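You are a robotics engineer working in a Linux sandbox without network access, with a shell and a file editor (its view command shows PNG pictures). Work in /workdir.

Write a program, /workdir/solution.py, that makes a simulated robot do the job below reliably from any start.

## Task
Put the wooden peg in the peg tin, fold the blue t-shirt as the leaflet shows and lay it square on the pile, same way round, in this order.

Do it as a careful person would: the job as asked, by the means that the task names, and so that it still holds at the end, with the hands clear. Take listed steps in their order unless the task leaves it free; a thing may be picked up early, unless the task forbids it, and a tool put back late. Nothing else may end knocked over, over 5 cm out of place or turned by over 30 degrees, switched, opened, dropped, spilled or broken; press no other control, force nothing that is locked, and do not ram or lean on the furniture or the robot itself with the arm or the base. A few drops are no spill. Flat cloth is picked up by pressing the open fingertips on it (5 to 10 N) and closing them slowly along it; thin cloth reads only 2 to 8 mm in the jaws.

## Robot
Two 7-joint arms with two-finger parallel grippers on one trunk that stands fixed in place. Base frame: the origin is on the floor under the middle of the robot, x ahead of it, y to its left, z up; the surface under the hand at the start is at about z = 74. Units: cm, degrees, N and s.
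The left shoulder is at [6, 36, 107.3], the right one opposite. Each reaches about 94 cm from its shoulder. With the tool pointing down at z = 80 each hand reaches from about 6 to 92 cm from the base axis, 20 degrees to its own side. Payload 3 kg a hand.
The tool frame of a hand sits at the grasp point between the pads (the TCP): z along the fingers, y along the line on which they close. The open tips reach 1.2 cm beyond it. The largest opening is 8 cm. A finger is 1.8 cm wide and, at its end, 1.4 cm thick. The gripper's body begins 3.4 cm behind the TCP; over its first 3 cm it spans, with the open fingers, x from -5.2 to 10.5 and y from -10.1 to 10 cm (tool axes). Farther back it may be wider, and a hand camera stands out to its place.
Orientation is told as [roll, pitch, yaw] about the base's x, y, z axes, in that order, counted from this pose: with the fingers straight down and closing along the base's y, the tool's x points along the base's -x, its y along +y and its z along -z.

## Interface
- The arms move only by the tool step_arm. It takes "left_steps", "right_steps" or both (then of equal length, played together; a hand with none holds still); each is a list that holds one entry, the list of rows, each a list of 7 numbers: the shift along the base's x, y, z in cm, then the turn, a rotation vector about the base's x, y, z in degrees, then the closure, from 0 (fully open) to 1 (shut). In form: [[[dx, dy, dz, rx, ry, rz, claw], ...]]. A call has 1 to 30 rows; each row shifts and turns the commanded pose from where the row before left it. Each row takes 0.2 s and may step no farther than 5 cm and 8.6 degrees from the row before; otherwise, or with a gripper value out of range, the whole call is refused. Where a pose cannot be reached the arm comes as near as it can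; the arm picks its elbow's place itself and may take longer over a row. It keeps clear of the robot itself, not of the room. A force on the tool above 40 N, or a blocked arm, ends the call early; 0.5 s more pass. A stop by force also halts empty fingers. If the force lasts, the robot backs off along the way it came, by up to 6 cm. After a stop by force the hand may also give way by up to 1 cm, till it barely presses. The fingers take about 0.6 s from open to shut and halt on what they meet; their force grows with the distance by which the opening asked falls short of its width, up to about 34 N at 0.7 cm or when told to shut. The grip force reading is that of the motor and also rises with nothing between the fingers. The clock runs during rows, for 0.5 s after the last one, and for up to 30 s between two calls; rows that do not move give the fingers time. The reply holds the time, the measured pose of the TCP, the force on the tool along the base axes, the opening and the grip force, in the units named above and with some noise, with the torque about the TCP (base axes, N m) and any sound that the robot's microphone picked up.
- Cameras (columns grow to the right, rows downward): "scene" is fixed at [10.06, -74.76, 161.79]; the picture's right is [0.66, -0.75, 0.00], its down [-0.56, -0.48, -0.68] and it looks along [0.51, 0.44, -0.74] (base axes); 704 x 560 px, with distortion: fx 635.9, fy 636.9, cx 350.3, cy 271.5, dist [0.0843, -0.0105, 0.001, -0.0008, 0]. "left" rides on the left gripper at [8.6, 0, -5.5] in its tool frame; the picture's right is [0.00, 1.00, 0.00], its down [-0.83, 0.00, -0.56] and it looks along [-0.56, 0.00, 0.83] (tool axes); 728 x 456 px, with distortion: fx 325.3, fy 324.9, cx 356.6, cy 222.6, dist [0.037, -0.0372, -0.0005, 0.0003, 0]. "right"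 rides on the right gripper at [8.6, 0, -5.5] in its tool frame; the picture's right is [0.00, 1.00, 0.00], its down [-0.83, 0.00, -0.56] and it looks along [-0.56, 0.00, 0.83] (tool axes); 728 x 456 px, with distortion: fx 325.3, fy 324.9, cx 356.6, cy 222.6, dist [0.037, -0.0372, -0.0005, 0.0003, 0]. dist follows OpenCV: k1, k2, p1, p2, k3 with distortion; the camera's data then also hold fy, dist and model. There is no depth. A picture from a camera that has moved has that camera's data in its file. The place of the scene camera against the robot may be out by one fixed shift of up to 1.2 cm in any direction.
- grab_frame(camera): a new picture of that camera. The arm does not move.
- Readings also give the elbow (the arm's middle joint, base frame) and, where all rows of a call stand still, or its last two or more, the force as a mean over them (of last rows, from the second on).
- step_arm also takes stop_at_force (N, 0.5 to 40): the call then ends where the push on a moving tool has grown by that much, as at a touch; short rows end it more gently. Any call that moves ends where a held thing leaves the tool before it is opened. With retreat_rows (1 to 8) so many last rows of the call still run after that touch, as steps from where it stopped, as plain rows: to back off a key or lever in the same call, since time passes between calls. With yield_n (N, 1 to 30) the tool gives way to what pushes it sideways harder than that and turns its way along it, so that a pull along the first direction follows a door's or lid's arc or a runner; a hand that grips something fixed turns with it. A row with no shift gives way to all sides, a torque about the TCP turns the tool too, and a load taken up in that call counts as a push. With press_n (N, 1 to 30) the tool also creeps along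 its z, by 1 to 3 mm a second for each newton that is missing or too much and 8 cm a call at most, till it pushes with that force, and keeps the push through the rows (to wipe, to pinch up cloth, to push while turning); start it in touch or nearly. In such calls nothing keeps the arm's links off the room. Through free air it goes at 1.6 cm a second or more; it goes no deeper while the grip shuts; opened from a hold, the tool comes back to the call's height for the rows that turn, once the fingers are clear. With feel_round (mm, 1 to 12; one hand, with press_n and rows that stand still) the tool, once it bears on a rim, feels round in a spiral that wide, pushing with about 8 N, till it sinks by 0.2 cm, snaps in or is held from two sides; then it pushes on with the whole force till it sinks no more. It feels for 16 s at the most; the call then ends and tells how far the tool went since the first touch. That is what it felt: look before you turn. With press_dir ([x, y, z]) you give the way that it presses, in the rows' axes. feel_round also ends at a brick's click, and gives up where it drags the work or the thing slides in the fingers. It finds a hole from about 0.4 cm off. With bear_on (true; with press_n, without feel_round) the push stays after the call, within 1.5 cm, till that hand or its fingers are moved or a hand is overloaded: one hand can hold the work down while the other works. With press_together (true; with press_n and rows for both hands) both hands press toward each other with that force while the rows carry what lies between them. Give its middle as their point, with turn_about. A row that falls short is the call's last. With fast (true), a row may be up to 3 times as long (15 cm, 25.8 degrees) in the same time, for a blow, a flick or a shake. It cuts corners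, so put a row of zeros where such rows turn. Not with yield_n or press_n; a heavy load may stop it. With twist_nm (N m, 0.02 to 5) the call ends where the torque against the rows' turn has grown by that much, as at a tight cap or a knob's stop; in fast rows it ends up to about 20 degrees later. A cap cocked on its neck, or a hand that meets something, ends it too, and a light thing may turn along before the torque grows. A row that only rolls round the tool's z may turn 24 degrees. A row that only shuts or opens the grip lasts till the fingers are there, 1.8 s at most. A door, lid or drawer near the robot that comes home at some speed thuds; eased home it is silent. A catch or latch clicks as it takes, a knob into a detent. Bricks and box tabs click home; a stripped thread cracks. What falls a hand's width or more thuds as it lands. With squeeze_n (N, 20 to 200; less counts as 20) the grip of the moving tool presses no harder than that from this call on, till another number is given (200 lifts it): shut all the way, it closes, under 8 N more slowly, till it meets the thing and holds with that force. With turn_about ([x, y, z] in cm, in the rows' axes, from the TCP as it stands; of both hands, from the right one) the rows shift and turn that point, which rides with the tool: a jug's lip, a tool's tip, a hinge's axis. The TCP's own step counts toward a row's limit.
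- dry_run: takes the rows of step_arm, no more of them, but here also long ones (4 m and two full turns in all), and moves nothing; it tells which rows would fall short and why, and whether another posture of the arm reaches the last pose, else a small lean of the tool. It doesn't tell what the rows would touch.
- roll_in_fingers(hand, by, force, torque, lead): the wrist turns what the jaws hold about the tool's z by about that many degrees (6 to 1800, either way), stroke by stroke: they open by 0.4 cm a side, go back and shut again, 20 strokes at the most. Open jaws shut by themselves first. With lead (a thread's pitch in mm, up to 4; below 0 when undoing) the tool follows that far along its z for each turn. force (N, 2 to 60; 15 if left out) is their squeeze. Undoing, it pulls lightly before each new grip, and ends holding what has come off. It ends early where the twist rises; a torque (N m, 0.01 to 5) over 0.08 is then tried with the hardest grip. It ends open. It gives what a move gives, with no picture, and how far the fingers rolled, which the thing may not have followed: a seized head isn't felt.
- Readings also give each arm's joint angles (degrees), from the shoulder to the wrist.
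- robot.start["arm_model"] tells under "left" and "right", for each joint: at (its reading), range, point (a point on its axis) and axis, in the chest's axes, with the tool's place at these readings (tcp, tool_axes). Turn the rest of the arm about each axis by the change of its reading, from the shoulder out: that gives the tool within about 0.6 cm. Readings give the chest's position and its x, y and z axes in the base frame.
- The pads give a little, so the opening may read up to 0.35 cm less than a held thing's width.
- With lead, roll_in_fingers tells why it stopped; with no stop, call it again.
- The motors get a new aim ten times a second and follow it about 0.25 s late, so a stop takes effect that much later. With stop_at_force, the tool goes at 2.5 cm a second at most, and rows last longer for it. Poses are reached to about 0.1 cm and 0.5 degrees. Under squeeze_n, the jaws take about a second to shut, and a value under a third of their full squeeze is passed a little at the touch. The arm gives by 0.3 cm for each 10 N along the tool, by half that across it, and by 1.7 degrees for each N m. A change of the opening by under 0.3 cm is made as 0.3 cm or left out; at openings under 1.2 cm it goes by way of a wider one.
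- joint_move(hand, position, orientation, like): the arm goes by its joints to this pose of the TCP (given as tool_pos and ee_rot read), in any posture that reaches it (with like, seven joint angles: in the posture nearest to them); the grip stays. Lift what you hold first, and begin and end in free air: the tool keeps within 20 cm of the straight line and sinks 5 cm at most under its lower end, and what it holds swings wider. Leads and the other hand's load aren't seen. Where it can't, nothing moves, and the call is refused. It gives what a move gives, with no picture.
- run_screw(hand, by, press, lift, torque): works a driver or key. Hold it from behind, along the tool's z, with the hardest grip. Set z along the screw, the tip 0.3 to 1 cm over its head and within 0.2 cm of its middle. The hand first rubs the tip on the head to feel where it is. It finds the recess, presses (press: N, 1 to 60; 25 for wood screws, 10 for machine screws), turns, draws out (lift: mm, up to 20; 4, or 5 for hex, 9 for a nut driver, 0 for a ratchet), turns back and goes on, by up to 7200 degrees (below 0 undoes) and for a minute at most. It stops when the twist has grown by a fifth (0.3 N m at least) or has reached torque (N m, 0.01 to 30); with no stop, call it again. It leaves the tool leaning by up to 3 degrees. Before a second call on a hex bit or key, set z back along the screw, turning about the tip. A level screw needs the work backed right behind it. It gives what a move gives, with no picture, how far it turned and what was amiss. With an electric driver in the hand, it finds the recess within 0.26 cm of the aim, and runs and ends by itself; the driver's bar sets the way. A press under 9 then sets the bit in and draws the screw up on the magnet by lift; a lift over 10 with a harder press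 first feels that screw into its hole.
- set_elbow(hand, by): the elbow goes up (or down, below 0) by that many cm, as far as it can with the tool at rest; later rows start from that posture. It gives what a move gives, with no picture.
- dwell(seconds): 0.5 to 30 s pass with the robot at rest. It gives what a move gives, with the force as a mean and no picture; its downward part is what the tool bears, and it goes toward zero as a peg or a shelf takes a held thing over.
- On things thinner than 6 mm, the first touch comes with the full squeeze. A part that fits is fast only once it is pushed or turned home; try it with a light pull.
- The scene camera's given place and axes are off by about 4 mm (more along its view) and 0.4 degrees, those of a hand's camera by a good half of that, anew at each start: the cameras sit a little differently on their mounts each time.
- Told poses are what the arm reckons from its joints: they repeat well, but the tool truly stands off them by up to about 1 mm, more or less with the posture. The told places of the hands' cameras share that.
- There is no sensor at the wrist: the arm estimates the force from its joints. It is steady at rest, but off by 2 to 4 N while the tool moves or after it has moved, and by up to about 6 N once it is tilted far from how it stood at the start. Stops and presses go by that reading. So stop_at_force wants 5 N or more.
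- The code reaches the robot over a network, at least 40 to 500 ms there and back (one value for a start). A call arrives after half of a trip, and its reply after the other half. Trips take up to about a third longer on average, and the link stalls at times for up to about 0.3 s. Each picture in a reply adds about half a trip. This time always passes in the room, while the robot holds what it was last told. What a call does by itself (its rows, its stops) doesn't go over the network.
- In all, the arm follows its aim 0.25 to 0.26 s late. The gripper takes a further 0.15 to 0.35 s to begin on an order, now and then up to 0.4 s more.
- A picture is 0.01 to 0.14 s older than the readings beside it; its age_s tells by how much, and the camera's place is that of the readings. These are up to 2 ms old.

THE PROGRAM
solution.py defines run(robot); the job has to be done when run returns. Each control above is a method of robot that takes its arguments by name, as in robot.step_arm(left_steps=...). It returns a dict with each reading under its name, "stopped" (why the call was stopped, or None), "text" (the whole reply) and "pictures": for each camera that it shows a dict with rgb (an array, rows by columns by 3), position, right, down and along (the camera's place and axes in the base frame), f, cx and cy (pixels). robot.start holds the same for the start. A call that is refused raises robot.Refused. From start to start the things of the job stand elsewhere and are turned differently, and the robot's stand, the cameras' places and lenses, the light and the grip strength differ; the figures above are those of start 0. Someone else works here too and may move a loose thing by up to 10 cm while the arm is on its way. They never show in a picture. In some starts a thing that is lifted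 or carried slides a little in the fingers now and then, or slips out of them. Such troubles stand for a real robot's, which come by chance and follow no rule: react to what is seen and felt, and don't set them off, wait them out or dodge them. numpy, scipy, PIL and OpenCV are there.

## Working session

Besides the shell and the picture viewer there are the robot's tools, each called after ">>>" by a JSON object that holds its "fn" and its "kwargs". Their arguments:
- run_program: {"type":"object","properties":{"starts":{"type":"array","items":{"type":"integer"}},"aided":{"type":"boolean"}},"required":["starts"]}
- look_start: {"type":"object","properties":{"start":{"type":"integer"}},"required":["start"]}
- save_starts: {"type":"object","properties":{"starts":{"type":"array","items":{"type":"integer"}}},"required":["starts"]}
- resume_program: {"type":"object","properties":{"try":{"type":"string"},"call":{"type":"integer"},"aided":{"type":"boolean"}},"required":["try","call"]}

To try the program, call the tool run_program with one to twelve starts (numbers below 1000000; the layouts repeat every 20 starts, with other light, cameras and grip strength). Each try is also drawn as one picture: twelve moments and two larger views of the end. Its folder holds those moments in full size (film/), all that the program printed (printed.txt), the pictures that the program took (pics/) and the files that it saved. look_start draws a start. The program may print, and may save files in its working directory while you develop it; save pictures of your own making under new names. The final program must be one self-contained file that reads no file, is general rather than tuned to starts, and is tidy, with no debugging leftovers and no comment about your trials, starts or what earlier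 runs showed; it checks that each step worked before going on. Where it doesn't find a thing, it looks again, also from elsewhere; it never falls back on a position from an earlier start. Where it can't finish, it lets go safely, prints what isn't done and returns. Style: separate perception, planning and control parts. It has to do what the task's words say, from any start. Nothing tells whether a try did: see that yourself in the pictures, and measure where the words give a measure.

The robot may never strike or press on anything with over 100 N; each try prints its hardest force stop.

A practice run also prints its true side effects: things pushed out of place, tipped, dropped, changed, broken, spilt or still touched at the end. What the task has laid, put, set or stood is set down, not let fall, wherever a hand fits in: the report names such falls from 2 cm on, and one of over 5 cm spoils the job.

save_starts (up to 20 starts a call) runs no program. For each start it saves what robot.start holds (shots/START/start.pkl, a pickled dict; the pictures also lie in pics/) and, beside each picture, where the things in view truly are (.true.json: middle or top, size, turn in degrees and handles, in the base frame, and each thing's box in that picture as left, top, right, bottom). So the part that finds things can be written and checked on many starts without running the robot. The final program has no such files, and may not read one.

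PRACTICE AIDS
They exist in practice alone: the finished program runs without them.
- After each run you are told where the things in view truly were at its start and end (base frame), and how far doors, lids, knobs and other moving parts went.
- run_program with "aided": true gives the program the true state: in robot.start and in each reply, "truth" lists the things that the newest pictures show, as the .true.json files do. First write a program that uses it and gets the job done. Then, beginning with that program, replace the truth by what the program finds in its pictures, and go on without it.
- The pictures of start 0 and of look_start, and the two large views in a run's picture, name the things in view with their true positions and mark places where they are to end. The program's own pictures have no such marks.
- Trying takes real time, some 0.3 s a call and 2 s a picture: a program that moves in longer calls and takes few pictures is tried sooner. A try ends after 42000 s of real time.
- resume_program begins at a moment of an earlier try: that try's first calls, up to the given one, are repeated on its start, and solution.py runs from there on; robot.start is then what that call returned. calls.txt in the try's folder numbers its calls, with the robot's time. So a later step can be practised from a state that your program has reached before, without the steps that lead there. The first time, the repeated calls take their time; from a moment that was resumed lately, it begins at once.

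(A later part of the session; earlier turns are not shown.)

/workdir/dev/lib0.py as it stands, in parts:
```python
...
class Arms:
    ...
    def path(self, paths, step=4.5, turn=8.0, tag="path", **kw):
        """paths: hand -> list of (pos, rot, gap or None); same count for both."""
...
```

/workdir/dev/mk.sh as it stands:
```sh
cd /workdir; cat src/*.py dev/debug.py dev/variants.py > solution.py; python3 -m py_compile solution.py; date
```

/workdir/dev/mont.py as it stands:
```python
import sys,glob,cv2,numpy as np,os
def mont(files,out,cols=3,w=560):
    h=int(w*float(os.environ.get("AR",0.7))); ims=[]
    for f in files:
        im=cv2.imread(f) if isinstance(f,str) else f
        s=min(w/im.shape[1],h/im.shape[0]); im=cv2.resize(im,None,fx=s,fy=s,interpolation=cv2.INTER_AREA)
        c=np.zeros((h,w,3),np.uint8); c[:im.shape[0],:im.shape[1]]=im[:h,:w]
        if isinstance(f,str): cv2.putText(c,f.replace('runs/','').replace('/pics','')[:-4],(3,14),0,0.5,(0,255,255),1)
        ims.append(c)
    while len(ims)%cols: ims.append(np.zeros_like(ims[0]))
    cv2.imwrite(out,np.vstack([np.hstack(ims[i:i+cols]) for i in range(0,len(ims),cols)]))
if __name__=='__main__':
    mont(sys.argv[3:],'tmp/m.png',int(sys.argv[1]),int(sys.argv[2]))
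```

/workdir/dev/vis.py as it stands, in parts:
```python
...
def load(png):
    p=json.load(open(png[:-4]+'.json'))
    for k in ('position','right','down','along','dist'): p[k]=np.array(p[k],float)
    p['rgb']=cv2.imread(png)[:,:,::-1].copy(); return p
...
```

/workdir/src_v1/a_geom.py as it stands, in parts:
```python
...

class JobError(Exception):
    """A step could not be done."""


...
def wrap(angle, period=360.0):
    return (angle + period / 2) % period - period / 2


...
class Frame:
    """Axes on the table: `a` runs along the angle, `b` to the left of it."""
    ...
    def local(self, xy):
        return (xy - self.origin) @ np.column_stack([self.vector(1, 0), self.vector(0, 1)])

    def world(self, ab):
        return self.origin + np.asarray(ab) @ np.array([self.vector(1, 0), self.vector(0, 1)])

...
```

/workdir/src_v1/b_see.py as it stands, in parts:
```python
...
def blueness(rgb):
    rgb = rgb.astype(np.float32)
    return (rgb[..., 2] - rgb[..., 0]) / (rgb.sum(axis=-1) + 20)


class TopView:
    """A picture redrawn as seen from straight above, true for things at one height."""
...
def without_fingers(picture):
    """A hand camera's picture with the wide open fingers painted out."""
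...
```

>>> {"fn": "run_program", "kwargs": {"starts": [0,1,2,3,4,5,6,7,8,9,10,11], "aided": true}}

```text
start 0: the program ran to its end; ended at 32 s after 20 calls; force stops 0; side effects: none; picture: runs/010_start0/film.png
truly, at the start (base frame, cm): wooden peg middle [58.9, 17.7, 74.8], turned 1.0 degrees; peg tin middle [49.2, 19.0, 76.5], turned 58.0 degrees; blue t-shirt middle [55.1, -14.4, 74.2], its own corners (two of the hem, then the upper outer ends) [[33.2, -32.7, 74.2], [30.8, 0.5, 74.2], [64.8, 11.6, 74.3], [68.4, -38.8, 74.3]], the middle of its top edge [75.3, -13.0, 74.2], 100% lying open; folded blue t-shirt middle [48.3, -51.1, 77.1], turned -99.0 degrees; folded blue t-shirt middle [49.2, -51.4, 75.0], turned -101.0 degrees
truly, at the end (base frame, cm): wooden peg middle [49.1, 19.1, 77.3], turned 86.0 degrees; peg tin middle [49.1, 19.0, 76.5], turned 58.0 degrees; blue t-shirt middle [55.1, -14.4, 74.2], its own corners (two of the hem, then the upper outer ends) [[33.2, -32.7, 74.2], [30.8, 0.5, 74.2], [64.8, 11.6, 74.3], [68.4, -38.8, 74.3]], the middle of its top edge [75.3, -13.0, 74.2], 100% lying open
EXC KeyError('folded blue t-shirt77')

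start 1: the program ran to its end; ended at 36 s after 20 calls; force stops 0; side effects: none; picture: runs/010_start1/film.png
truly, at the start (base frame, cm): wooden peg middle [31.2, 8.4, 74.8], turned -30.0 degrees; peg tin middle [68.1, 12.4, 76.5], turned 160.0 degrees; blue t-shirt middle [46.6, -20.0, 74.2], its own corners (two of the hem, then the upper outer ends) [[24.5, -38.0, 74.2], [22.5, -4.8, 74.2], [56.5, 5.9, 74.3], [59.6, -44.4, 74.3]], the middle of its top edge [66.9, -18.7, 74.2], 100% lying open; folded blue t-shirt middle [51.8, -62.7, 77.1], turned -69.0 degrees; folded blue t-shirt middle [52.6, -61.8, 75.0], turned -72.0 degrees; t-shirt leaflet middle [79.9, -60.7, 87.3], turned -88.0 degrees
truly, at the end (base frame, cm): wooden peg middle [68.0, 12.3, 77.3], turned 89.0 degrees; peg tin middle [68.0, 12.4, 76.5], turned 160.0 degrees; blue t-shirt middle [46.6, -20.0, 74.2], its own corners (two of the hem, then the upper outer ends) [[24.5, -38.0, 74.2], [22.5, -4.8, 74.2], [56.5, 5.9, 74.3], [59.6, -44.4, 74.3]], the middle of its top edge [66.9, -18.7, 74.2], 100% lying open
EXC KeyError('folded blue t-shirt77')

start 2: the program ran to its end; ended at 21 s after 20 calls; force stops 0; side effects: none; picture: runs/010_start2/film.png
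truly, at the start (base frame, cm): wooden peg middle [37.3, 8.0, 74.8], turned 110.0 degrees; peg tin middle [67.5, 10.2, 76.5], turned 12.0 degrees; blue t-shirt middle [48.5, -26.3, 74.2], its own corners (two of the hem, then the upper outer ends) [[25.7, -43.4, 74.2], [25.0, -10.1, 74.2], [59.5, -0.8, 74.3], [60.5, -51.3, 74.3]], the middle of its top edge [68.8, -25.9, 74.2], 100% lying open; t-shirt leaflet middle [80.7, -59.9, 87.3], turned -87.0 degrees; folded blue t-shirt middle [50.5, -66.4, 77.1], turned -109.0 degrees
truly, at the end (base frame, cm): wooden peg middle [70.4, 10.2, 78.5], turned 84.0 degrees; peg tin middle [67.5, 10.2, 76.5], turned 12.0 degrees; blue t-shirt middle [48.5, -26.3, 74.2], its own corners (two of the hem, then the upper outer ends) [[25.7, -43.4, 74.2], [25.0, -10.1, 74.2], [59.5, -0.8, 74.3], [60.5, -51.3, 74.3]], the middle of its top edge [68.8, -25.9, 74.2], 100% lying open
EXC KeyError('folded blue t-shirt77')

start 3: the program ran to its end; ended at 24 s after 20 calls; force stops 0; side effects: none; picture: runs/010_start3/film.png
truly, at the start (base frame, cm): wooden peg middle [43.9, 12.0, 74.8], turned 90.0 degrees; peg tin middle [54.6, 20.2, 76.5], turned -119.0 degrees; blue t-shirt middle [48.0, -20.4, 74.2], its own corners (two of the hem, then the upper outer ends) [[25.0, -37.3, 74.2], [24.7, -4.0, 74.2], [59.2, 5.0, 74.3], [59.8, -45.5, 74.3]], the middle of its top edge [68.3, -20.2, 74.2], 100% lying open
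truly, at the end (base frame, cm): wooden peg middle [54.5, 20.2, 77.3], turned 92.0 degrees; peg tin middle [54.4, 20.2, 76.5], turned -119.0 degrees; blue t-shirt middle [48.0, -20.4, 74.2], its own corners (two of the hem, then the upper outer ends) [[25.0, -37.3, 74.2], [24.7, -4.0, 74.2], [59.2, 5.0, 74.3], [59.8, -45.5, 74.3]], the middle of its top edge [68.3, -20.2, 74.2], 100% lying open
EXC KeyError('folded blue t-shirt77')

start 4: the program ran to its end; ended at 21 s after 20 calls; force stops 0; side effects: none; picture: runs/010_start4/film.png
truly, at the start (base frame, cm): wooden peg middle [31.1, 19.8, 74.8], turned 63.0 degrees; peg tin middle [41.5, 8.0, 76.5], turned 134.0 degrees; blue t-shirt middle [48.1, -18.1, 74.2], its own corners (two of the hem, then the upper outer ends) [[26.4, -36.6, 74.2], [23.7, -3.4, 74.2], [57.5, 7.9, 74.3], [61.6, -42.4, 74.3]], the middle of its top edge [68.3, -16.5, 74.2], 100% lying open; t-shirt leaflet middle [81.6, -50.6, 87.3], turned -92.0 degrees; folded blue t-shirt middle [40.0, -60.0, 77.1], turned -107.0 degrees; folded blue t-shirt middle [40.9, -59.8, 75.0], turned -110.0 degrees
truly, at the end (base frame, cm): wooden peg middle [41.4, 7.8, 77.3], turned 94.0 degrees; peg tin middle [41.3, 8.0, 76.5], turned 134.0 degrees; blue t-shirt middle [48.1, -18.1, 74.2], its own corners (two of the hem, then the upper outer ends) [[26.4, -36.6, 74.2], [23.7, -3.4, 74.2], [57.5, 7.9, 74.3], [61.6, -42.4, 74.3]], the middle of its top edge [68.3, -16.5, 74.2], 100% lying open
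EXC KeyError('folded blue t-shirt77')

start 5: the program ran to its end; ended at 21 s after 20 calls; force stops 0; side effects: none; picture: runs/010_start5/film.png
truly, at the start (base frame, cm): wooden peg middle [41.2, 13.2, 74.8], turned -68.0 degrees; peg tin middle [59.4, 16.8, 76.5], turned 139.0 degrees; blue t-shirt middle [57.3, -21.4, 74.2], its own corners (two of the hem, then the upper outer ends) [[35.2, -39.4, 74.2], [33.2, -6.2, 74.2], [67.2, 4.5, 74.3], [70.4, -45.8, 74.3]], the middle of its top edge [77.5, -20.1, 74.2], 100% lying open
truly, at the end (base frame, cm): wooden peg middle [61.7, 17.5, 78.2], turned -82.0 degrees; peg tin middle [59.5, 16.8, 76.5], turned 139.0 degrees; blue t-shirt middle [57.3, -21.4, 74.2], its own corners (two of the hem, then the upper outer ends) [[35.2, -39.4, 74.2], [33.2, -6.2, 74.2], [67.2, 4.5, 74.3], [70.4, -45.8, 74.3]], the middle of its top edge [77.5, -20.1, 74.2], 100% lying open
EXC KeyError('folded blue t-shirt77')

start 6: the program ran to its end; ended at 20 s after 20 calls; force stops 0; side effects: none; picture: runs/010_start6/film.png
truly, at the start (base frame, cm): wooden peg middle [36.1, 10.7, 74.8], turned -107.0 degrees; peg tin middle [53.6, 19.1, 76.5], turned -21.0 degrees; blue t-shirt middle [49.2, -14.4, 74.2], its own corners (two of the hem, then the upper outer ends) [[28.5, -34.0, 74.2], [24.1, -1.0, 74.2], [57.2, 12.1, 74.3], [63.9, -37.9, 74.3]], the middle of its top edge [69.3, -11.7, 74.2], 100% lying open
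truly, at the end (base frame, cm): wooden peg middle [53.7, 19.1, 77.4], turned -91.0 degrees; peg tin middle [53.6, 19.1, 76.5], turned -21.0 degrees; blue t-shirt middle [49.2, -14.4, 74.2], its own corners (two of the hem, then the upper outer ends) [[28.5, -34.0, 74.2], [24.1, -1.0, 74.2], [57.2, 12.1, 74.3], [63.9, -37.9, 74.3]], the middle of its top edge [69.3, -11.7, 74.2], 100% lying open
EXC KeyError('folded blue t-shirt77')

start 7: the program ran to its end; ended at 21 s after 20 calls; force stops 0; side effects: none; picture: runs/010_start7/film.png
truly, at the start (base frame, cm): wooden peg middle [40.4, 10.1, 74.8], turned 101.0 degrees; peg tin middle [65.8, 18.1, 76.5], turned -130.0 degrees; blue t-shirt middle [47.9, -24.4, 74.2], its own corners (two of the hem, then the upper outer ends) [[26.7, -43.5, 74.2], [23.1, -10.4, 74.2], [56.6, 1.9, 74.3], [62.1, -48.3, 74.3]], the middle of its top edge [68.1, -22.2, 74.2], 100% lying open; folded blue t-shirt middle [53.2, -62.9, 77.1], turned -82.0 degrees
truly, at the end (base frame, cm): wooden peg middle [65.6, 18.4, 77.3], turned 90.0 degrees; peg tin middle [65.6, 18.1, 76.5], turned -129.0 degrees; blue t-shirt middle [47.9, -24.4, 74.2], its own corners (two of the hem, then the upper outer ends) [[26.7, -43.5, 74.2], [23.1, -10.4, 74.2], [56.6, 1.9, 74.3], [62.1, -48.3, 74.3]], the middle of its top edge [68.1, -22.2, 74.2], 100% lying open
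EXC KeyError('folded blue t-shirt77')

start 8: the program ran to its end; ended at 21 s after 20 calls; force stops 0; side effects: none; picture: runs/010_start8/film.png
truly, at the start (base frame, cm): wooden peg middle [33.5, 1.8, 74.8], turned 20.0 degrees; peg tin middle [68.3, 11.4, 76.5], turned -154.0 degrees; blue t-shirt middle [52.1, -24.7, 74.2], its own corners (two of the hem, then the upper outer ends) [[29.7, -42.4, 74.2], [28.2, -9.1, 74.2], [62.4, 1.0, 74.3], [64.7, -49.4, 74.3]], the middle of its top edge [72.4, -23.7, 74.2], 100% lying open; folded blue t-shirt middle [47.4, -64.2, 77.1], turned -69.0 degrees; folded blue t-shirt middle [48.2, -63.3, 75.0], turned -72.0 degrees
truly, at the end (base frame, cm): wooden peg middle [68.2, 11.9, 77.3], turned -173.0 degrees; peg tin middle [68.2, 11.5, 76.5], turned -154.0 degrees; blue t-shirt middle [52.1, -24.7, 74.2], its own corners (two of the hem, then the upper outer ends) [[29.7, -42.4, 74.2], [28.2, -9.1, 74.2], [62.4, 1.0, 74.3], [64.7, -49.4, 74.3]], the middle of its top edge [72.4, -23.7, 74.2], 100% lying open
EXC KeyError('folded blue t-shirt77')

start 9: the program ran to its end; ended at 24 s after 20 calls; force stops 0; side effects: none; picture: runs/010_start9/film.png
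truly, at the start (base frame, cm): wooden peg middle [36.3, -3.6, 74.8], turned -163.0 degrees; peg tin middle [64.4, 6.1, 76.5], turned 36.0 degrees; blue t-shirt middle [54.1, -30.9, 74.2], its own corners (two of the hem, then the upper outer ends) [[32.8, -49.9, 74.2], [29.4, -16.7, 74.2], [62.9, -4.6, 74.3], [68.1, -54.8, 74.3]], the middle of its top edge [74.3, -28.8, 74.2], 100% lying open; folded blue t-shirt middle [45.5, -68.8, 77.1], turned -121.0 degrees; folded blue t-shirt middle [46.4, -68.5, 75.0], turned -124.0 degrees
truly, at the end (base frame, cm): wooden peg middle [64.3, 6.0, 77.4], turned -90.0 degrees; peg tin middle [64.1, 6.1, 76.5], turned 36.0 degrees; blue t-shirt middle [54.1, -30.9, 74.2], its own corners (two of the hem, then the upper outer ends) [[32.8, -49.9, 74.2], [29.4, -16.7, 74.2], [62.9, -4.6, 74.3], [68.1, -54.8, 74.3]], the middle of its top edge [74.3, -28.8, 74.2], 100% lying open
EXC KeyError('folded blue t-shirt77')

start 10: the program ran to its end; ended at 30 s after 20 calls; force stops 0; side effects: sr peg tin tipped; sr peg tin is still touched; sr peg tin does not stay where it was left; sr peg does not stay where it was left; picture: runs/010_start10/film.png
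truly, at the start (base frame, cm): wooden peg middle [63.0, 6.4, 74.8], turned -130.0 degrees; peg tin middle [41.6, 15.1, 76.5], turned 33.0 degrees; blue t-shirt middle [55.3, -26.3, 74.2], its own corners (two of the hem, then the upper outer ends) [[33.2, -44.3, 74.2], [31.2, -11.1, 74.2], [65.3, -0.5, 74.3], [68.3, -50.8, 74.3]], the middle of its top edge [75.6, -25.1, 74.2], 100% lying open
truly, at the end (base frame, cm): wooden peg middle [44.5, 15.1, 90.9], turned -91.0 degrees; peg tin middle [42.6, 15.1, 90.8], turned 41.0 degrees; blue t-shirt middle [55.3, -26.3, 74.2], its own corners (two of the hem, then the upper outer ends) [[33.2, -44.3, 74.2], [31.2, -11.1, 74.2], [65.3, -0.5, 74.3], [68.3, -50.8, 74.3]], the middle of its top edge [75.6, -25.1, 74.2], 100% lying open
EXC KeyError('folded blue t-shirt77')

start 11: the program ran to its end; ended at 24 s after 20 calls; force stops 0; side effects: none; picture: runs/010_start11/film.png
truly, at the start (base frame, cm): wooden peg middle [39.0, 12.1, 74.8], turned -69.0 degrees; peg tin middle [57.9, 12.7, 76.5], turned -174.0 degrees; blue t-shirt middle [49.8, -22.5, 74.2], its own corners (two of the hem, then the upper outer ends) [[27.4, -40.0, 74.2], [26.0, -6.8, 74.2], [60.2, 3.2, 74.3], [62.3, -47.2, 74.3]], the middle of its top edge [70.1, -21.6, 74.2], 100% lying open; folded blue t-shirt middle [52.8, -64.6, 77.1], turned -94.0 degrees
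truly, at the end (base frame, cm): wooden peg middle [59.5, 12.6, 77.7], turned -92.0 degrees; peg tin middle [58.2, 12.7, 76.5], turned -174.0 degrees; blue t-shirt middle [49.8, -22.5, 74.2], its own corners (two of the hem, then the upper outer ends) [[27.4, -40.0, 74.2], [26.0, -6.8, 74.2], [60.2, 3.2, 74.3], [62.3, -47.2, 74.3]], the middle of its top edge [70.1, -21.6, 74.2], 100% lying open
EXC KeyError('folded blue t-shirt77')
```

```bash
cd /workdir; for k in 0 1 2 3 4 5 6 7 8 9 10 11; do d=runs/010_start$k; grep -h "^in\|^done\|^margins" $d/log.txt | sed "s/'name': 'wooden peg', //; s/'size[^]]*\], //; s/'box[^]]*\]//" | tr '\n' ' ' | cut -c1-330; grep "set_gap" $d/log.txt | head -1 | grep -o "gap [0-9.]* gf [0-9]*"; grep '!!' $d/log.txt | cut -c1-200; done; head -c 1500 runs/010_start1/calls.txt | tr '\n' ';'; AR=0.63 python3 dev/mont.py 5 400 runs/010_start{0,2,10}/s_{peg,hover,grip,tin,over,in,done,surveyL,survey}.jpg runs/010_start{5,8,11}/s_done.jpg
```

```text
margins 19.53845779016281 20.578793580227043 in {'centre': [48.9, 19.1, 77.9], 'yaw': 90.0, 'tilt': 50, 'foot_top_z': [74.3, 81.6]} [49.1, 19.0, 76.5] done {'centre': [49.1, 19.1, 77.3], 'yaw': 86.0, 'tilt': 36, 'foot_top_z': [74.3, 80.4]} [49.1, 19.0, 76.5] 
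gap 1.54 gf 34
   !! ["stopped in row 8 (left hand): the force on the tool changed by as much as was asked; the commanded pose now lies on the row's line, as far along as the tool got"]
margins 13.016527426080007 11.437730782616999 in {'centre': [68.0, 12.3, 77.7], 'yaw': 90.0, 'tilt': 44, 'foot_top_z': [74.3, 81.1]} [68.0, 12.4, 76.5] done {'centre': [68.0, 12.3, 77.3], 'yaw': 89.0, 'tilt': 36, 'foot_top_z': [74.3, 80.4]} [68.0, 12.4, 76.5] 
gap 1.55 gf 29
margins 18.71250205165668 17.431889109434028 in {'centre': [70.2, 10.2, 79.0], 'yaw': 89.0, 'tilt': 40, 'foot_top_z': [75.8, 82.3]} [67.5, 10.2, 76.5] done {'centre': [70.4, 10.2, 78.5], 'yaw': 84.0, 'tilt': 76, 'foot_top_z': [74.4, 82.7]} [67.5, 10.2, 76.5] 
gap 1.55 gf 39
   !! ["stopped in row 6 (left hand): the force on the tool changed by as much as was asked; the commanded pose now lies on the row's line, as far along as the tool got"]
margins 24.472762715874627 23.500456208561044 in {'centre': [54.2, 20.2, 78.0], 'yaw': 90.0, 'tilt': 50, 'foot_top_z': [74.3, 81.6]} [54.5, 20.2, 76.5] done {'centre': [54.5, 20.2, 77.3], 'yaw': 92.0, 'tilt': 36, 'foot_top_z': [74.2, 80.4]} [54.4, 20.2, 76.5] 
gap 1.54 gf 43
margins 11.127248611545628 9.82451879916185 in {'centre': [41.7, 7.9, 77.7], 'yaw': 90.0, 'tilt': 43, 'foot_top_z': [74.3, 81.1]} [41.4, 8.0, 76.5] done {'centre': [41.4, 7.8, 77.3], 'yaw': 94.0, 'tilt': 36, 'foot_top_z': [74.3, 80.4]} [41.3, 8.0, 76.5] 
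gap 1.55 gf 27
margins 19.478753226922752 18.268742872362257 in {'centre': [62.1, 16.8, 79.1], 'yaw': -90.0, 'tilt': 33, 'foot_top_z': [76.2, 82.1]} [59.5, 16.8, 76.5] done {'centre': [61.7, 17.5, 78.2], 'yaw': -82.0, 'tilt': 53, 'foot_top_z': [74.4, 82.0]} [59.5, 16.8, 76.5] 
gap 1.38 gf 22
   !! ["stopped in row 5 (left hand): the force on the tool changed by as much as was asked; the commanded pose now lies on the row's line, as far along as the tool got"]
margins 19.687500867871197 18.633803209286004 in {'centre': [53.3, 19.1, 77.9], 'yaw': -90.0, 'tilt': 46, 'foot_top_z': [74.4, 81.4]} [53.6, 19.1, 76.5] done {'centre': [53.7, 19.1, 77.4], 'yaw': -91.0, 'tilt': 34, 'foot_top_z': [74.4, 80.3]} [53.6, 19.1, 76.5] 
gap 1.37 gf 39
margins 21.31615207110549 20.198054589866555 in {'centre': [65.9, 18.1, 77.7], 'yaw': 90.0, 'tilt': 44, 'foot_top_z': [74.3, 81.1]} [65.6, 18.1, 76.5] done {'centre': [65.6, 18.4, 77.3], 'yaw': 90.0, 'tilt': 36, 'foot_top_z': [74.3, 80.4]} [65.6, 18.1, 76.5] 
gap 1.54 gf 42
   !! ["stopped in row 7 (left hand): the force on the tool changed by as much as was asked; the commanded pose now lies on the row's line, as far along as the tool got"]
margins 24.34087283639784 23.405710329208855 in {'centre': [71.0, 11.5, 79.1], 'yaw': 90.0, 'tilt': 39, 'foot_top_z': [75.9, 82.3]} [68.3, 11.5, 76.5] done {'centre': [68.2, 11.9, 77.3], 'yaw': -173.0, 'tilt': 91, 'foot_top_z': [74.2, 80.3]} [68.2, 11.5, 76.5] 
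gap 1.54 gf 36
   !! ["stopped in row 6 (left hand): the force on the tool changed by as much as was asked; the commanded pose now lies on the row's line, as far along as the tool got"]
margins 20.48247353239325 21.315178079234187 in {'centre': [63.9, 6.1, 77.9], 'yaw': -90.0, 'tilt': 45, 'foot_top_z': [74.4, 81.4]} [64.1, 6.1, 76.5] done {'centre': [64.3, 6.0, 77.4], 'yaw': -90.0, 'tilt': 34, 'foot_top_z': [74.4, 80.4]} [64.1, 6.1, 76.5] 
gap 1.39 gf 25
   !! ["stopped in row 7 (left hand): the force on the tool changed by as much as was asked; the commanded pose now lies on the row's line, as far along as the tool got"]
margins 5.9869048432534555 6.624177148633066 in {'centre': [42.1, 15.2, 77.6], 'yaw': -90.0, 'tilt': 38, 'foot_top_z': [74.5, 80.8]} [41.3, 15.2, 76.5] done {'centre': [44.5, 15.1, 90.9], 'yaw': -91.0, 'tilt': 3, 'foot_top_z': [89.8, 91.9]} [42.7, 15.2, 90.8] 
gap 1.39 gf 30
   !! ["stopped in row 8 (left hand): the force on the tool changed by as much as was asked; the commanded pose now lies on the row's line, as far along as the tool got"]
margins 18.111692460720075 16.847663200219383 in {'centre': [59.5, 12.7, 78.5], 'yaw': -90.0, 'tilt': 35, 'foot_top_z': [75.5, 81.5]} [58.0, 12.7, 76.5] done {'centre': [59.5, 12.6, 77.7], 'yaw': -92.0, 'tilt': 41, 'foot_top_z': [74.4, 81.1]} [58.2, 12.7, 76.5] 
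gap 1.36 gf 38
   !! ["stopped in row 7 (left hand): the force on the tool changed by as much as was asked; the commanded pose now lies on the row's line, as far along as the tool got"]
1 2.5 s step_arm;2 3.0 s grab_frame;3 3.7 s grab_frame;4 6.2 s step_arm;5 6.7 s grab_frame;6 11.1 s step_arm;7 11.5 s grab_frame;8 13.5 s step_arm;9 15.6 s step_arm;10 16.1 s grab_frame;11 21.1 s step_arm;12 21.5 s grab_frame;13 23.9 s step_arm;14 24.4 s grab_frame;15 26.0 s step_arm;16 29.3 s step_arm;17 29.8 s grab_frame;18 31.8 s step_arm;19 34.6 s step_arm;20 35.0 s grab_frame;
```

View /workdir/tmp/m.png

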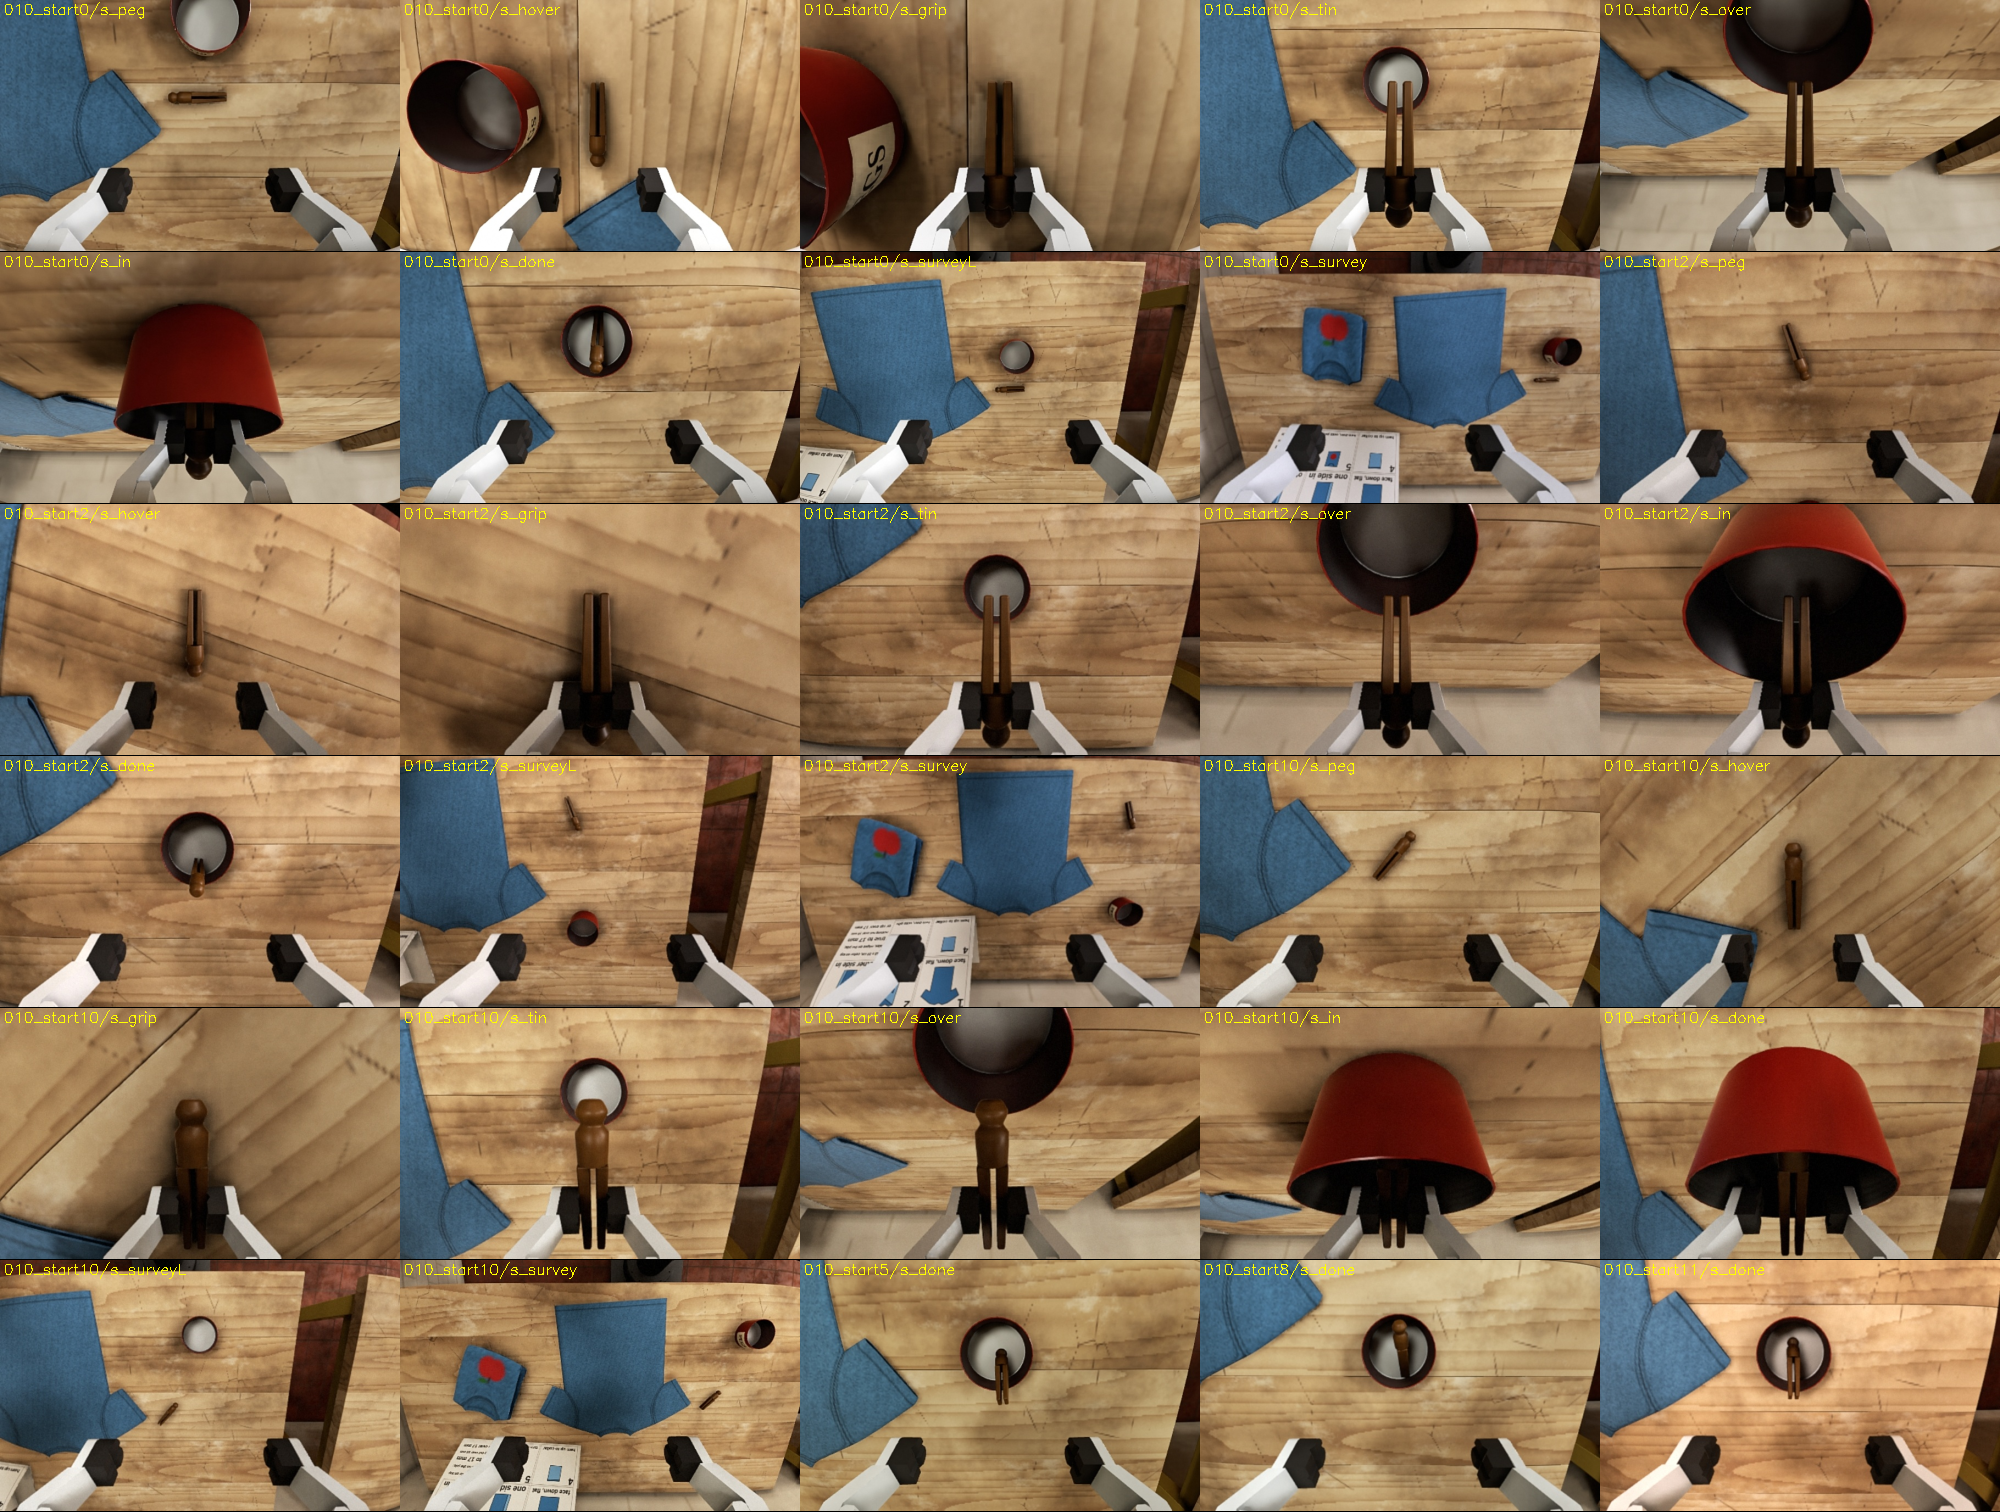

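```bash
cd /workdir && python3 - <<'E'
s=open('src/b_see.py').read()
s+='''

def tin_middle(picture, centre, reach):
    """The middle of the tin: a ring of grey and black inside its rim, with none of it outside."""
    view = TopView(picture, Frame(centre, 0.0), (-reach, reach), (-reach, reach), TIN_HEIGHT, 0.15)
    red, green, blue = np.moveaxis(cv2.GaussianBlur(view.rgb, (0, 0), 1.0).astype(np.float32), -1, 0)
    yellow = (green - blue) / (red + green + blue + 40)
    wood = view.seen & (red > 1.3 * blue)
    if not wood.any():
        return None
    painted = (red > 2.2 * green) & (red > 0.3 * np.median(red[wood]))
    inside = (yellow < np.median(yellow[wood]) - 0.045) & ~painted & (blueness(view.rgb) < 0.08)
    radius = view.pixel * np.hypot(*np.mgrid[-36:37, -36:37])
    inner, outer = (np.abs(radius - TIN_RADIUS - offset) < 0.4 for offset in (-0.5, 0.3))
    score = cv2.filter2D(np.where(view.seen, inside, 0.5).astype(np.float32), -1,
                         inner / inner.sum() - outer / outer.sum())
    _, best, _, pixel = cv2.minMaxLoc(cv2.GaussianBlur(score, (0, 0), 0.7))
    SCORE.append(best)
    return view.world(pixel) if best > 0.35 else None


def peg_contrast(brightness, angle, pixel):
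    """At each pixel, how much darker a peg lying there at this angle is than all around it."""
    span = np.arange(-6.0, 6.0 + pixel / 2, pixel)
    a, b = np.moveaxis(Frame(np.zeros(2), angle).local(np.stack(np.meshgrid(span, span), -1)), -1, 0)

    def mean(at_a, at_b, half_a, half_b):
        weight = (np.clip((half_a - np.abs(a - at_a)) / pixel + 0.5, 0, 1)
                  * np.clip((half_b - np.abs(b - at_b)) / pixel + 0.5, 0, 1))
        return cv2.filter2D(brightness, -1, weight / weight.sum())

    parts = [mean(at, 0.0, 1.3, 0.7) for at in (-2.7, 0.0, 2.7)]
    around = ([mean(0.0, at, 3.8, 0.4) for at in (-1.4, 1.4)]
              + [mean(at, 0.0, 0.5, 0.7) for at in (-4.7, 4.7)])
    return np.min(around, axis=0) - np.max(parts, axis=0)


def peg_frame(picture, centre, reach, tin):
    """The middle and the axis of the peg on the table or on the shirt, or None."""
    view = TopView(picture, Frame(centre, 0.0), (-reach, reach), (-reach, reach), PEG_RADIUS,
                   0.2 if reach < 20 else 0.3)
    light = view.rgb[..., 1:].sum(axis=-1, dtype=np.float32)
    if not view.seen.any():
        return None
    brightness = np.where(view.seen, np.minimum(light / np.median(light[view.seen]), 0.8), 0.0)
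    places = view.world(np.stack(np.meshgrid(*map(np.arange, light.shape[::-1])), -1))
    free = (np.linalg.norm(places - tin, axis=-1) > TIN_RADIUS + 0.5) & (blueness(view.rgb) < 0.0)

    def best_at(angle):
        _, score, _, pixel = cv2.minMaxLoc(
            free * peg_contrast(brightness.astype(np.float32), angle, view.pixel))
        return score, angle, pixel

    _, rough, _ = max(map(best_at, np.arange(-90.0, 90.0, 10.0)))
    score, angle, pixel = max(map(best_at, rough + np.arange(-5.0, 5.1, 2.5)))
    SCORE.append(score)
    return Frame(view.world(pixel), angle) if score > 0.15 else None
SCORE = []
'''
open('src/b_see.py','w').write(s)
s=open('src/a_geom.py').read()
s=s.replace('''

class JobError''','''TIN_RADIUS, TIN_HEIGHT = 4.2, 5.0
PEG_LENGTH, PEG_RADIUS = 8.2, 0.8


class JobError''')
open('src/a_geom.py','w').write(s)
E
cat > dev/t_peg.py <<'E'
import sys,glob,pickle,time,numpy as np
sys.path.insert(0,'/workdir'); import solution as S
for d in sorted(glob.glob('runs/010_start*')):
    out=d[9:]
    for n,reach in (('surveyL',30),('peg',15),('hover',12),('tin',15),('over',12),('done',15)):
        p,T=pickle.load(open(f'{d}/p_{n}.pkl','rb'))
        tin=np.array(T['peg tin']['centre'][:2]); peg=np.array(T['wooden peg']['centre'][:2])
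        if n in('surveyL','peg','done'): p=S.without_fingers(p)
        if n not in('peg','hover'):
            t=S.tin_middle(p,np.array([50,14.]) if reach==30 else tin+1,reach); out+=' |%s T %s %.2f'%(n[:4],None if t is None else np.round(t-tin,1),S.SCORE[-1])
        if n not in('tin','over'):
            t0=time.time(); f=S.peg_frame(p,np.array([50,14.]) if reach==30 else peg+1,reach,tin); out+=' |%s P %s %.2f'%(n[:4],None if f is None else '%s %.0f'%(np.round(f.origin-peg,1),S.wrap(f.angle-T['wooden peg']['yaw']-90,180)),S.SCORE[-1])
            if reach==30: out+=' %.1fs'%(time.time()-t0)
    print(out)
E
sh dev/mk.sh; python3 dev/t_peg.py; AR=0.63 python3 dev/mont.py 4 500 runs/010_start*/s_survey.jpg
```

```text
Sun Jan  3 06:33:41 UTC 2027
start0 |surv T [-0.6 -0.1] 0.65 |surv P [-0.5  0.2] -1 0.44 0.2s |peg P [-0.2  0.2] 2 0.48 |hove P [0.4 0.2] -1 0.47 |tin T [-0.   0.2] 0.59 |over T [-0.5  0.1] 0.40 |done T [-0.2  0.1] 0.64 |done P None 0.05
start1 |surv T [-0.1  0.1] 0.52 |surv P [ 0.2 -0.1] -2 0.32 0.2s |peg P [0.2 0. ] -2 0.36 |hove P [0.2 0. ] 0 0.42 |tin T [ 0.1 -0.1] 0.57 |over T [-0.  -0.1] 0.50 |done T [ 0.1 -0.1] 0.56 |done P None 0.03
start10 |surv T [ 0.1 -0.3] 0.67 |surv P [ 0.2 -0.5] 0 0.45 0.2s |peg P [ 0.2 -0.4] 0 0.45 |hove P [ 0.4 -0.6] -2 0.42 |tin T [ 0.2 -0.2] 0.66 |over T [ 0.1 -0.2] 0.56 |done T None 0.25 |done P [14.  -4.2] -16 0.20
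start11 |surv T [-0.2 -0.4] 0.59 |surv P [-0.1 -0.5] -4 0.26 0.3s |peg P [-0.2 -0.4] -1 0.31 |hove P [5.2 7.8] 14 0.18 |tin T [-0.1 -0.2] 0.58 |over T [-0.2 -0.2] 0.55 |done T [-0.2 -0.5] 0.48 |done P None 0.09
start2 |surv T [0.  0.1] 0.64 |surv P [0.7 0. ] 0 0.17 0.3s |peg P [ 0.4 -0.2] 0 0.22 |hove P [ 0.8 -0.2] -5 0.21 |tin T [0.1 0.1] 0.65 |over T [0.1 0.1] 0.56 |done T [-0.  -0.1] 0.60 |done P [ 1.4 -2.2] 48 0.15
start3 |surv T [0.2 0.2] 0.59 |surv P [ 0.7 -0.1] 10 0.18 0.2s |peg P [ 0.6 -0.2] 5 0.22 |hove P [-10.8  -4.6] -90 0.22 |tin T [0.1 0.1] 0.70 |over T [0.2 0.1] 0.56 |done T [0.2 0.1] 0.72 |done P None 0.09
start4 |surv T [-0.2  0.3] 0.71 |surv P [-0.3 -0.1] -0 0.37 0.2s |peg P [-0.2  0. ] -0 0.40 |hove P [-0.4  0. ] -3 0.38 |tin T [-0.   0.1] 0.56 |over T None 0.34 |done T [-0.   0.1] 0.60 |done P None 0.06
start5 |surv T [-0.1  0.2] 0.46 |surv P [ 0.1 -0.4] 0 0.30 0.2s |peg P [ 0.2 -0.2] -2 0.31 |hove P [0.4 0. ] 0 0.27 |tin T [ 0.1 -0.1] 0.60 |over T [ 0.1 -0.1] 0.55 |done T [ 0.1 -0.1] 0.60 |done P [ 2.2 -2.4] 47 0.18
start6 |surv T [-0.2  0. ] 0.61 |surv P [-0.2  0. ] 2 0.28 0.2s |peg P [ 0.2 -0.2] -0 0.33 |hove P [ 0.4 -0.4] -0 0.28 |tin T [-0.1 -0.1] 0.63 |over T [-0.2 -0.2] 0.48 |done T [-0.1 -0.1] 0.64 |done P None 0.03
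start7 |surv T [-0.4  0.4] 0.60 |surv P [ 0.9 -0. ] 6 0.16 0.2s |peg P [0.2 0. ] 4 0.22 |hove P [1.4 0.2] 6 0.17 |tin T [-0.2  0.1] 0.71 |over T [-0.3  0.1] 0.54 |done T [-0.2  0.1] 0.77 |done P None 0.15
start8 |surv T [-0.1  0. ] 0.59 |surv P [ 0.  -0.1] 0 0.29 0.2s |peg P [-0.2 -0. ] 0 0.31 |hove P [ 0.  -0.2] 2 0.43 |tin T [-0.   0.1] 0.62 |over T [-0.2  0.1] 0.53 |done T [-0.3 -0.2] 0.56 |done P None 0.03
start9 |surv T [-0.5 -0. ] 0.55 |surv P [0.2 0.2] 0 0.39 0.2s |peg P [0. 0.] -2 0.41 |hove P [ 0.4 -0.2] 0 0.46 |tin T [0.1 0.2] 0.59 |over T [-0.2  0.1] 0.51 |done T [-0.   0.2] 0.61 |done P None 0.05
```

View /workdir/tmp/m.png

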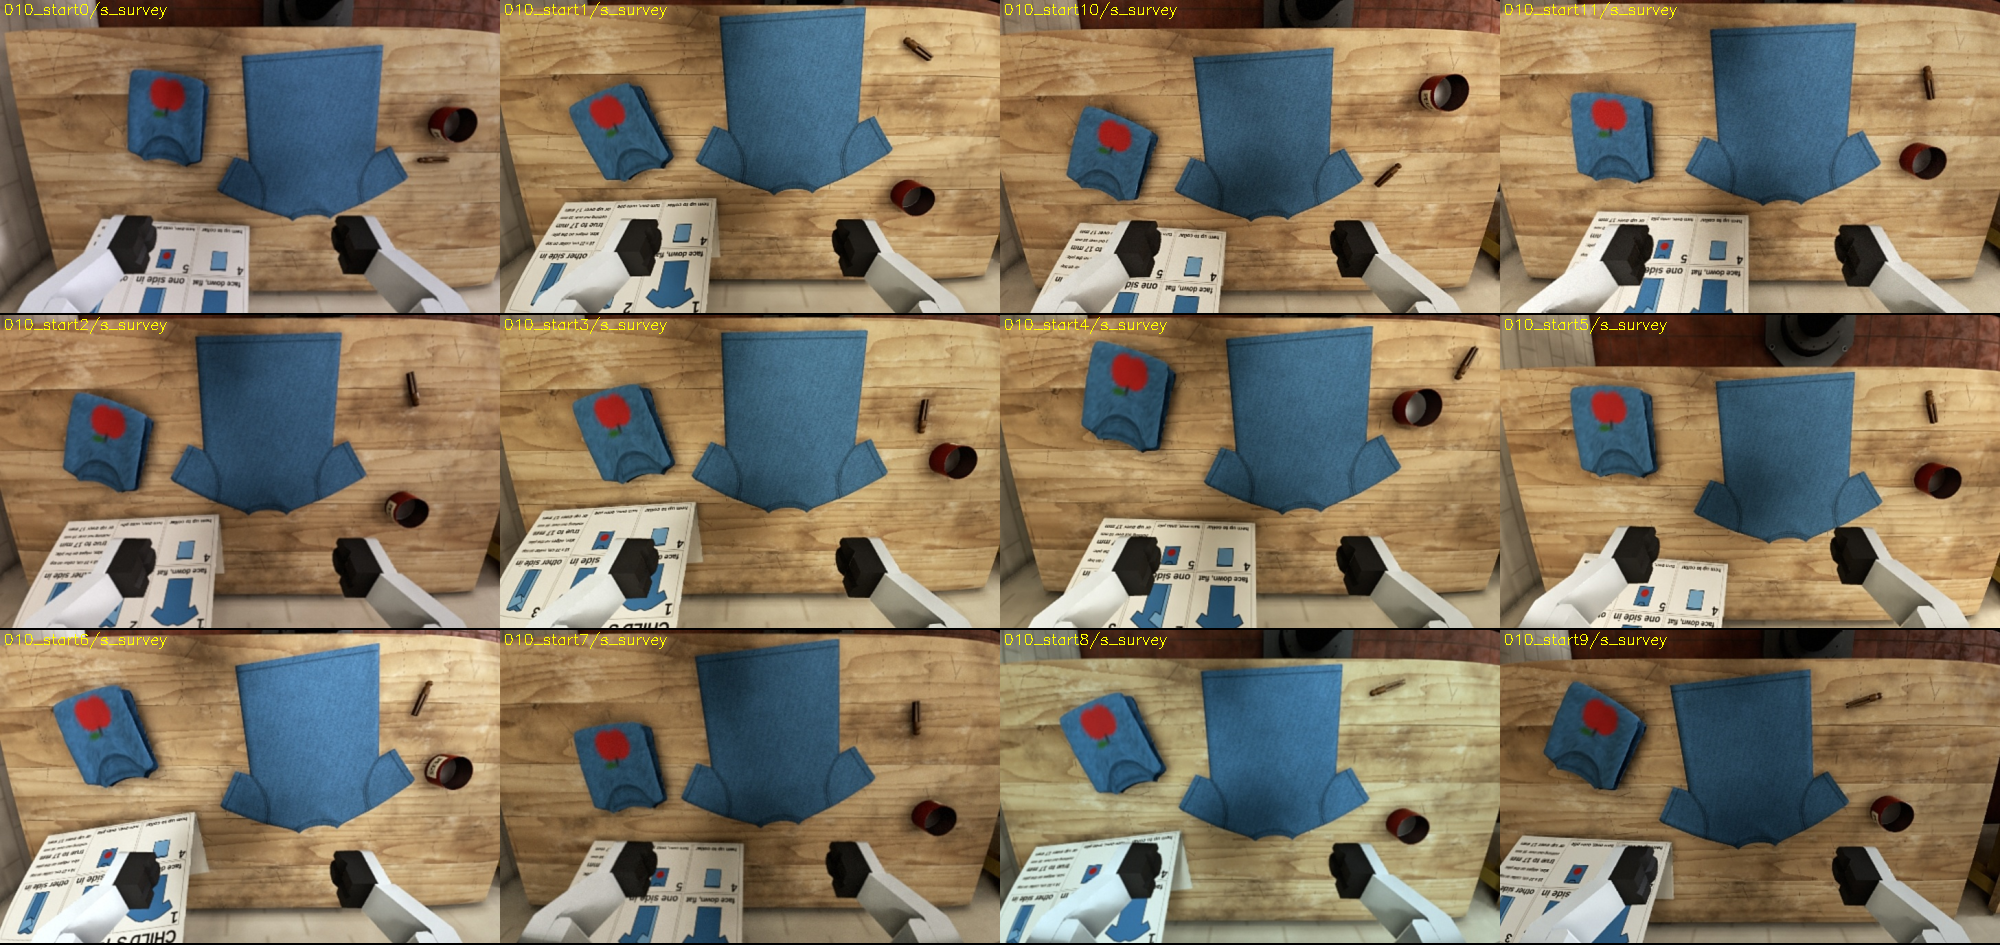

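```bash
cd /workdir && python3 - <<'E'
import sys,glob,pickle,time,numpy as np,cv2
sys.path.insert(0,'/workdir'); import solution as S
rows=[]
for n in ('surveyL','peg','hover'):
    r1=[];r2=[]
    for k in (0,1,2,3,5,7,8,11):
        p,T=pickle.load(open(f'runs/010_start{k}/p_{n}.pkl','rb'))
        v=S.TopView(p,S.Frame(np.array(T['wooden peg']['centre'][:2]),T['wooden peg']['yaw']+90),(-7,7),(-3.5,3.5),0.8,0.06)
        r1.append(v.rgb[:,:,::-1]); f=cv2.GaussianBlur(v.rgb,(0,0),2).astype(float)
        g=f[...,2]/np.median(f[...,2]); r2.append(np.repeat((np.clip(g,0,1)*255).astype(np.uint8)[...,None],3,2))
    rows+=[np.hstack(r1),np.hstack(r2)]
cv2.imwrite('tmp/m.png',np.vstack(rows))
E
```

```text
(no output)
```

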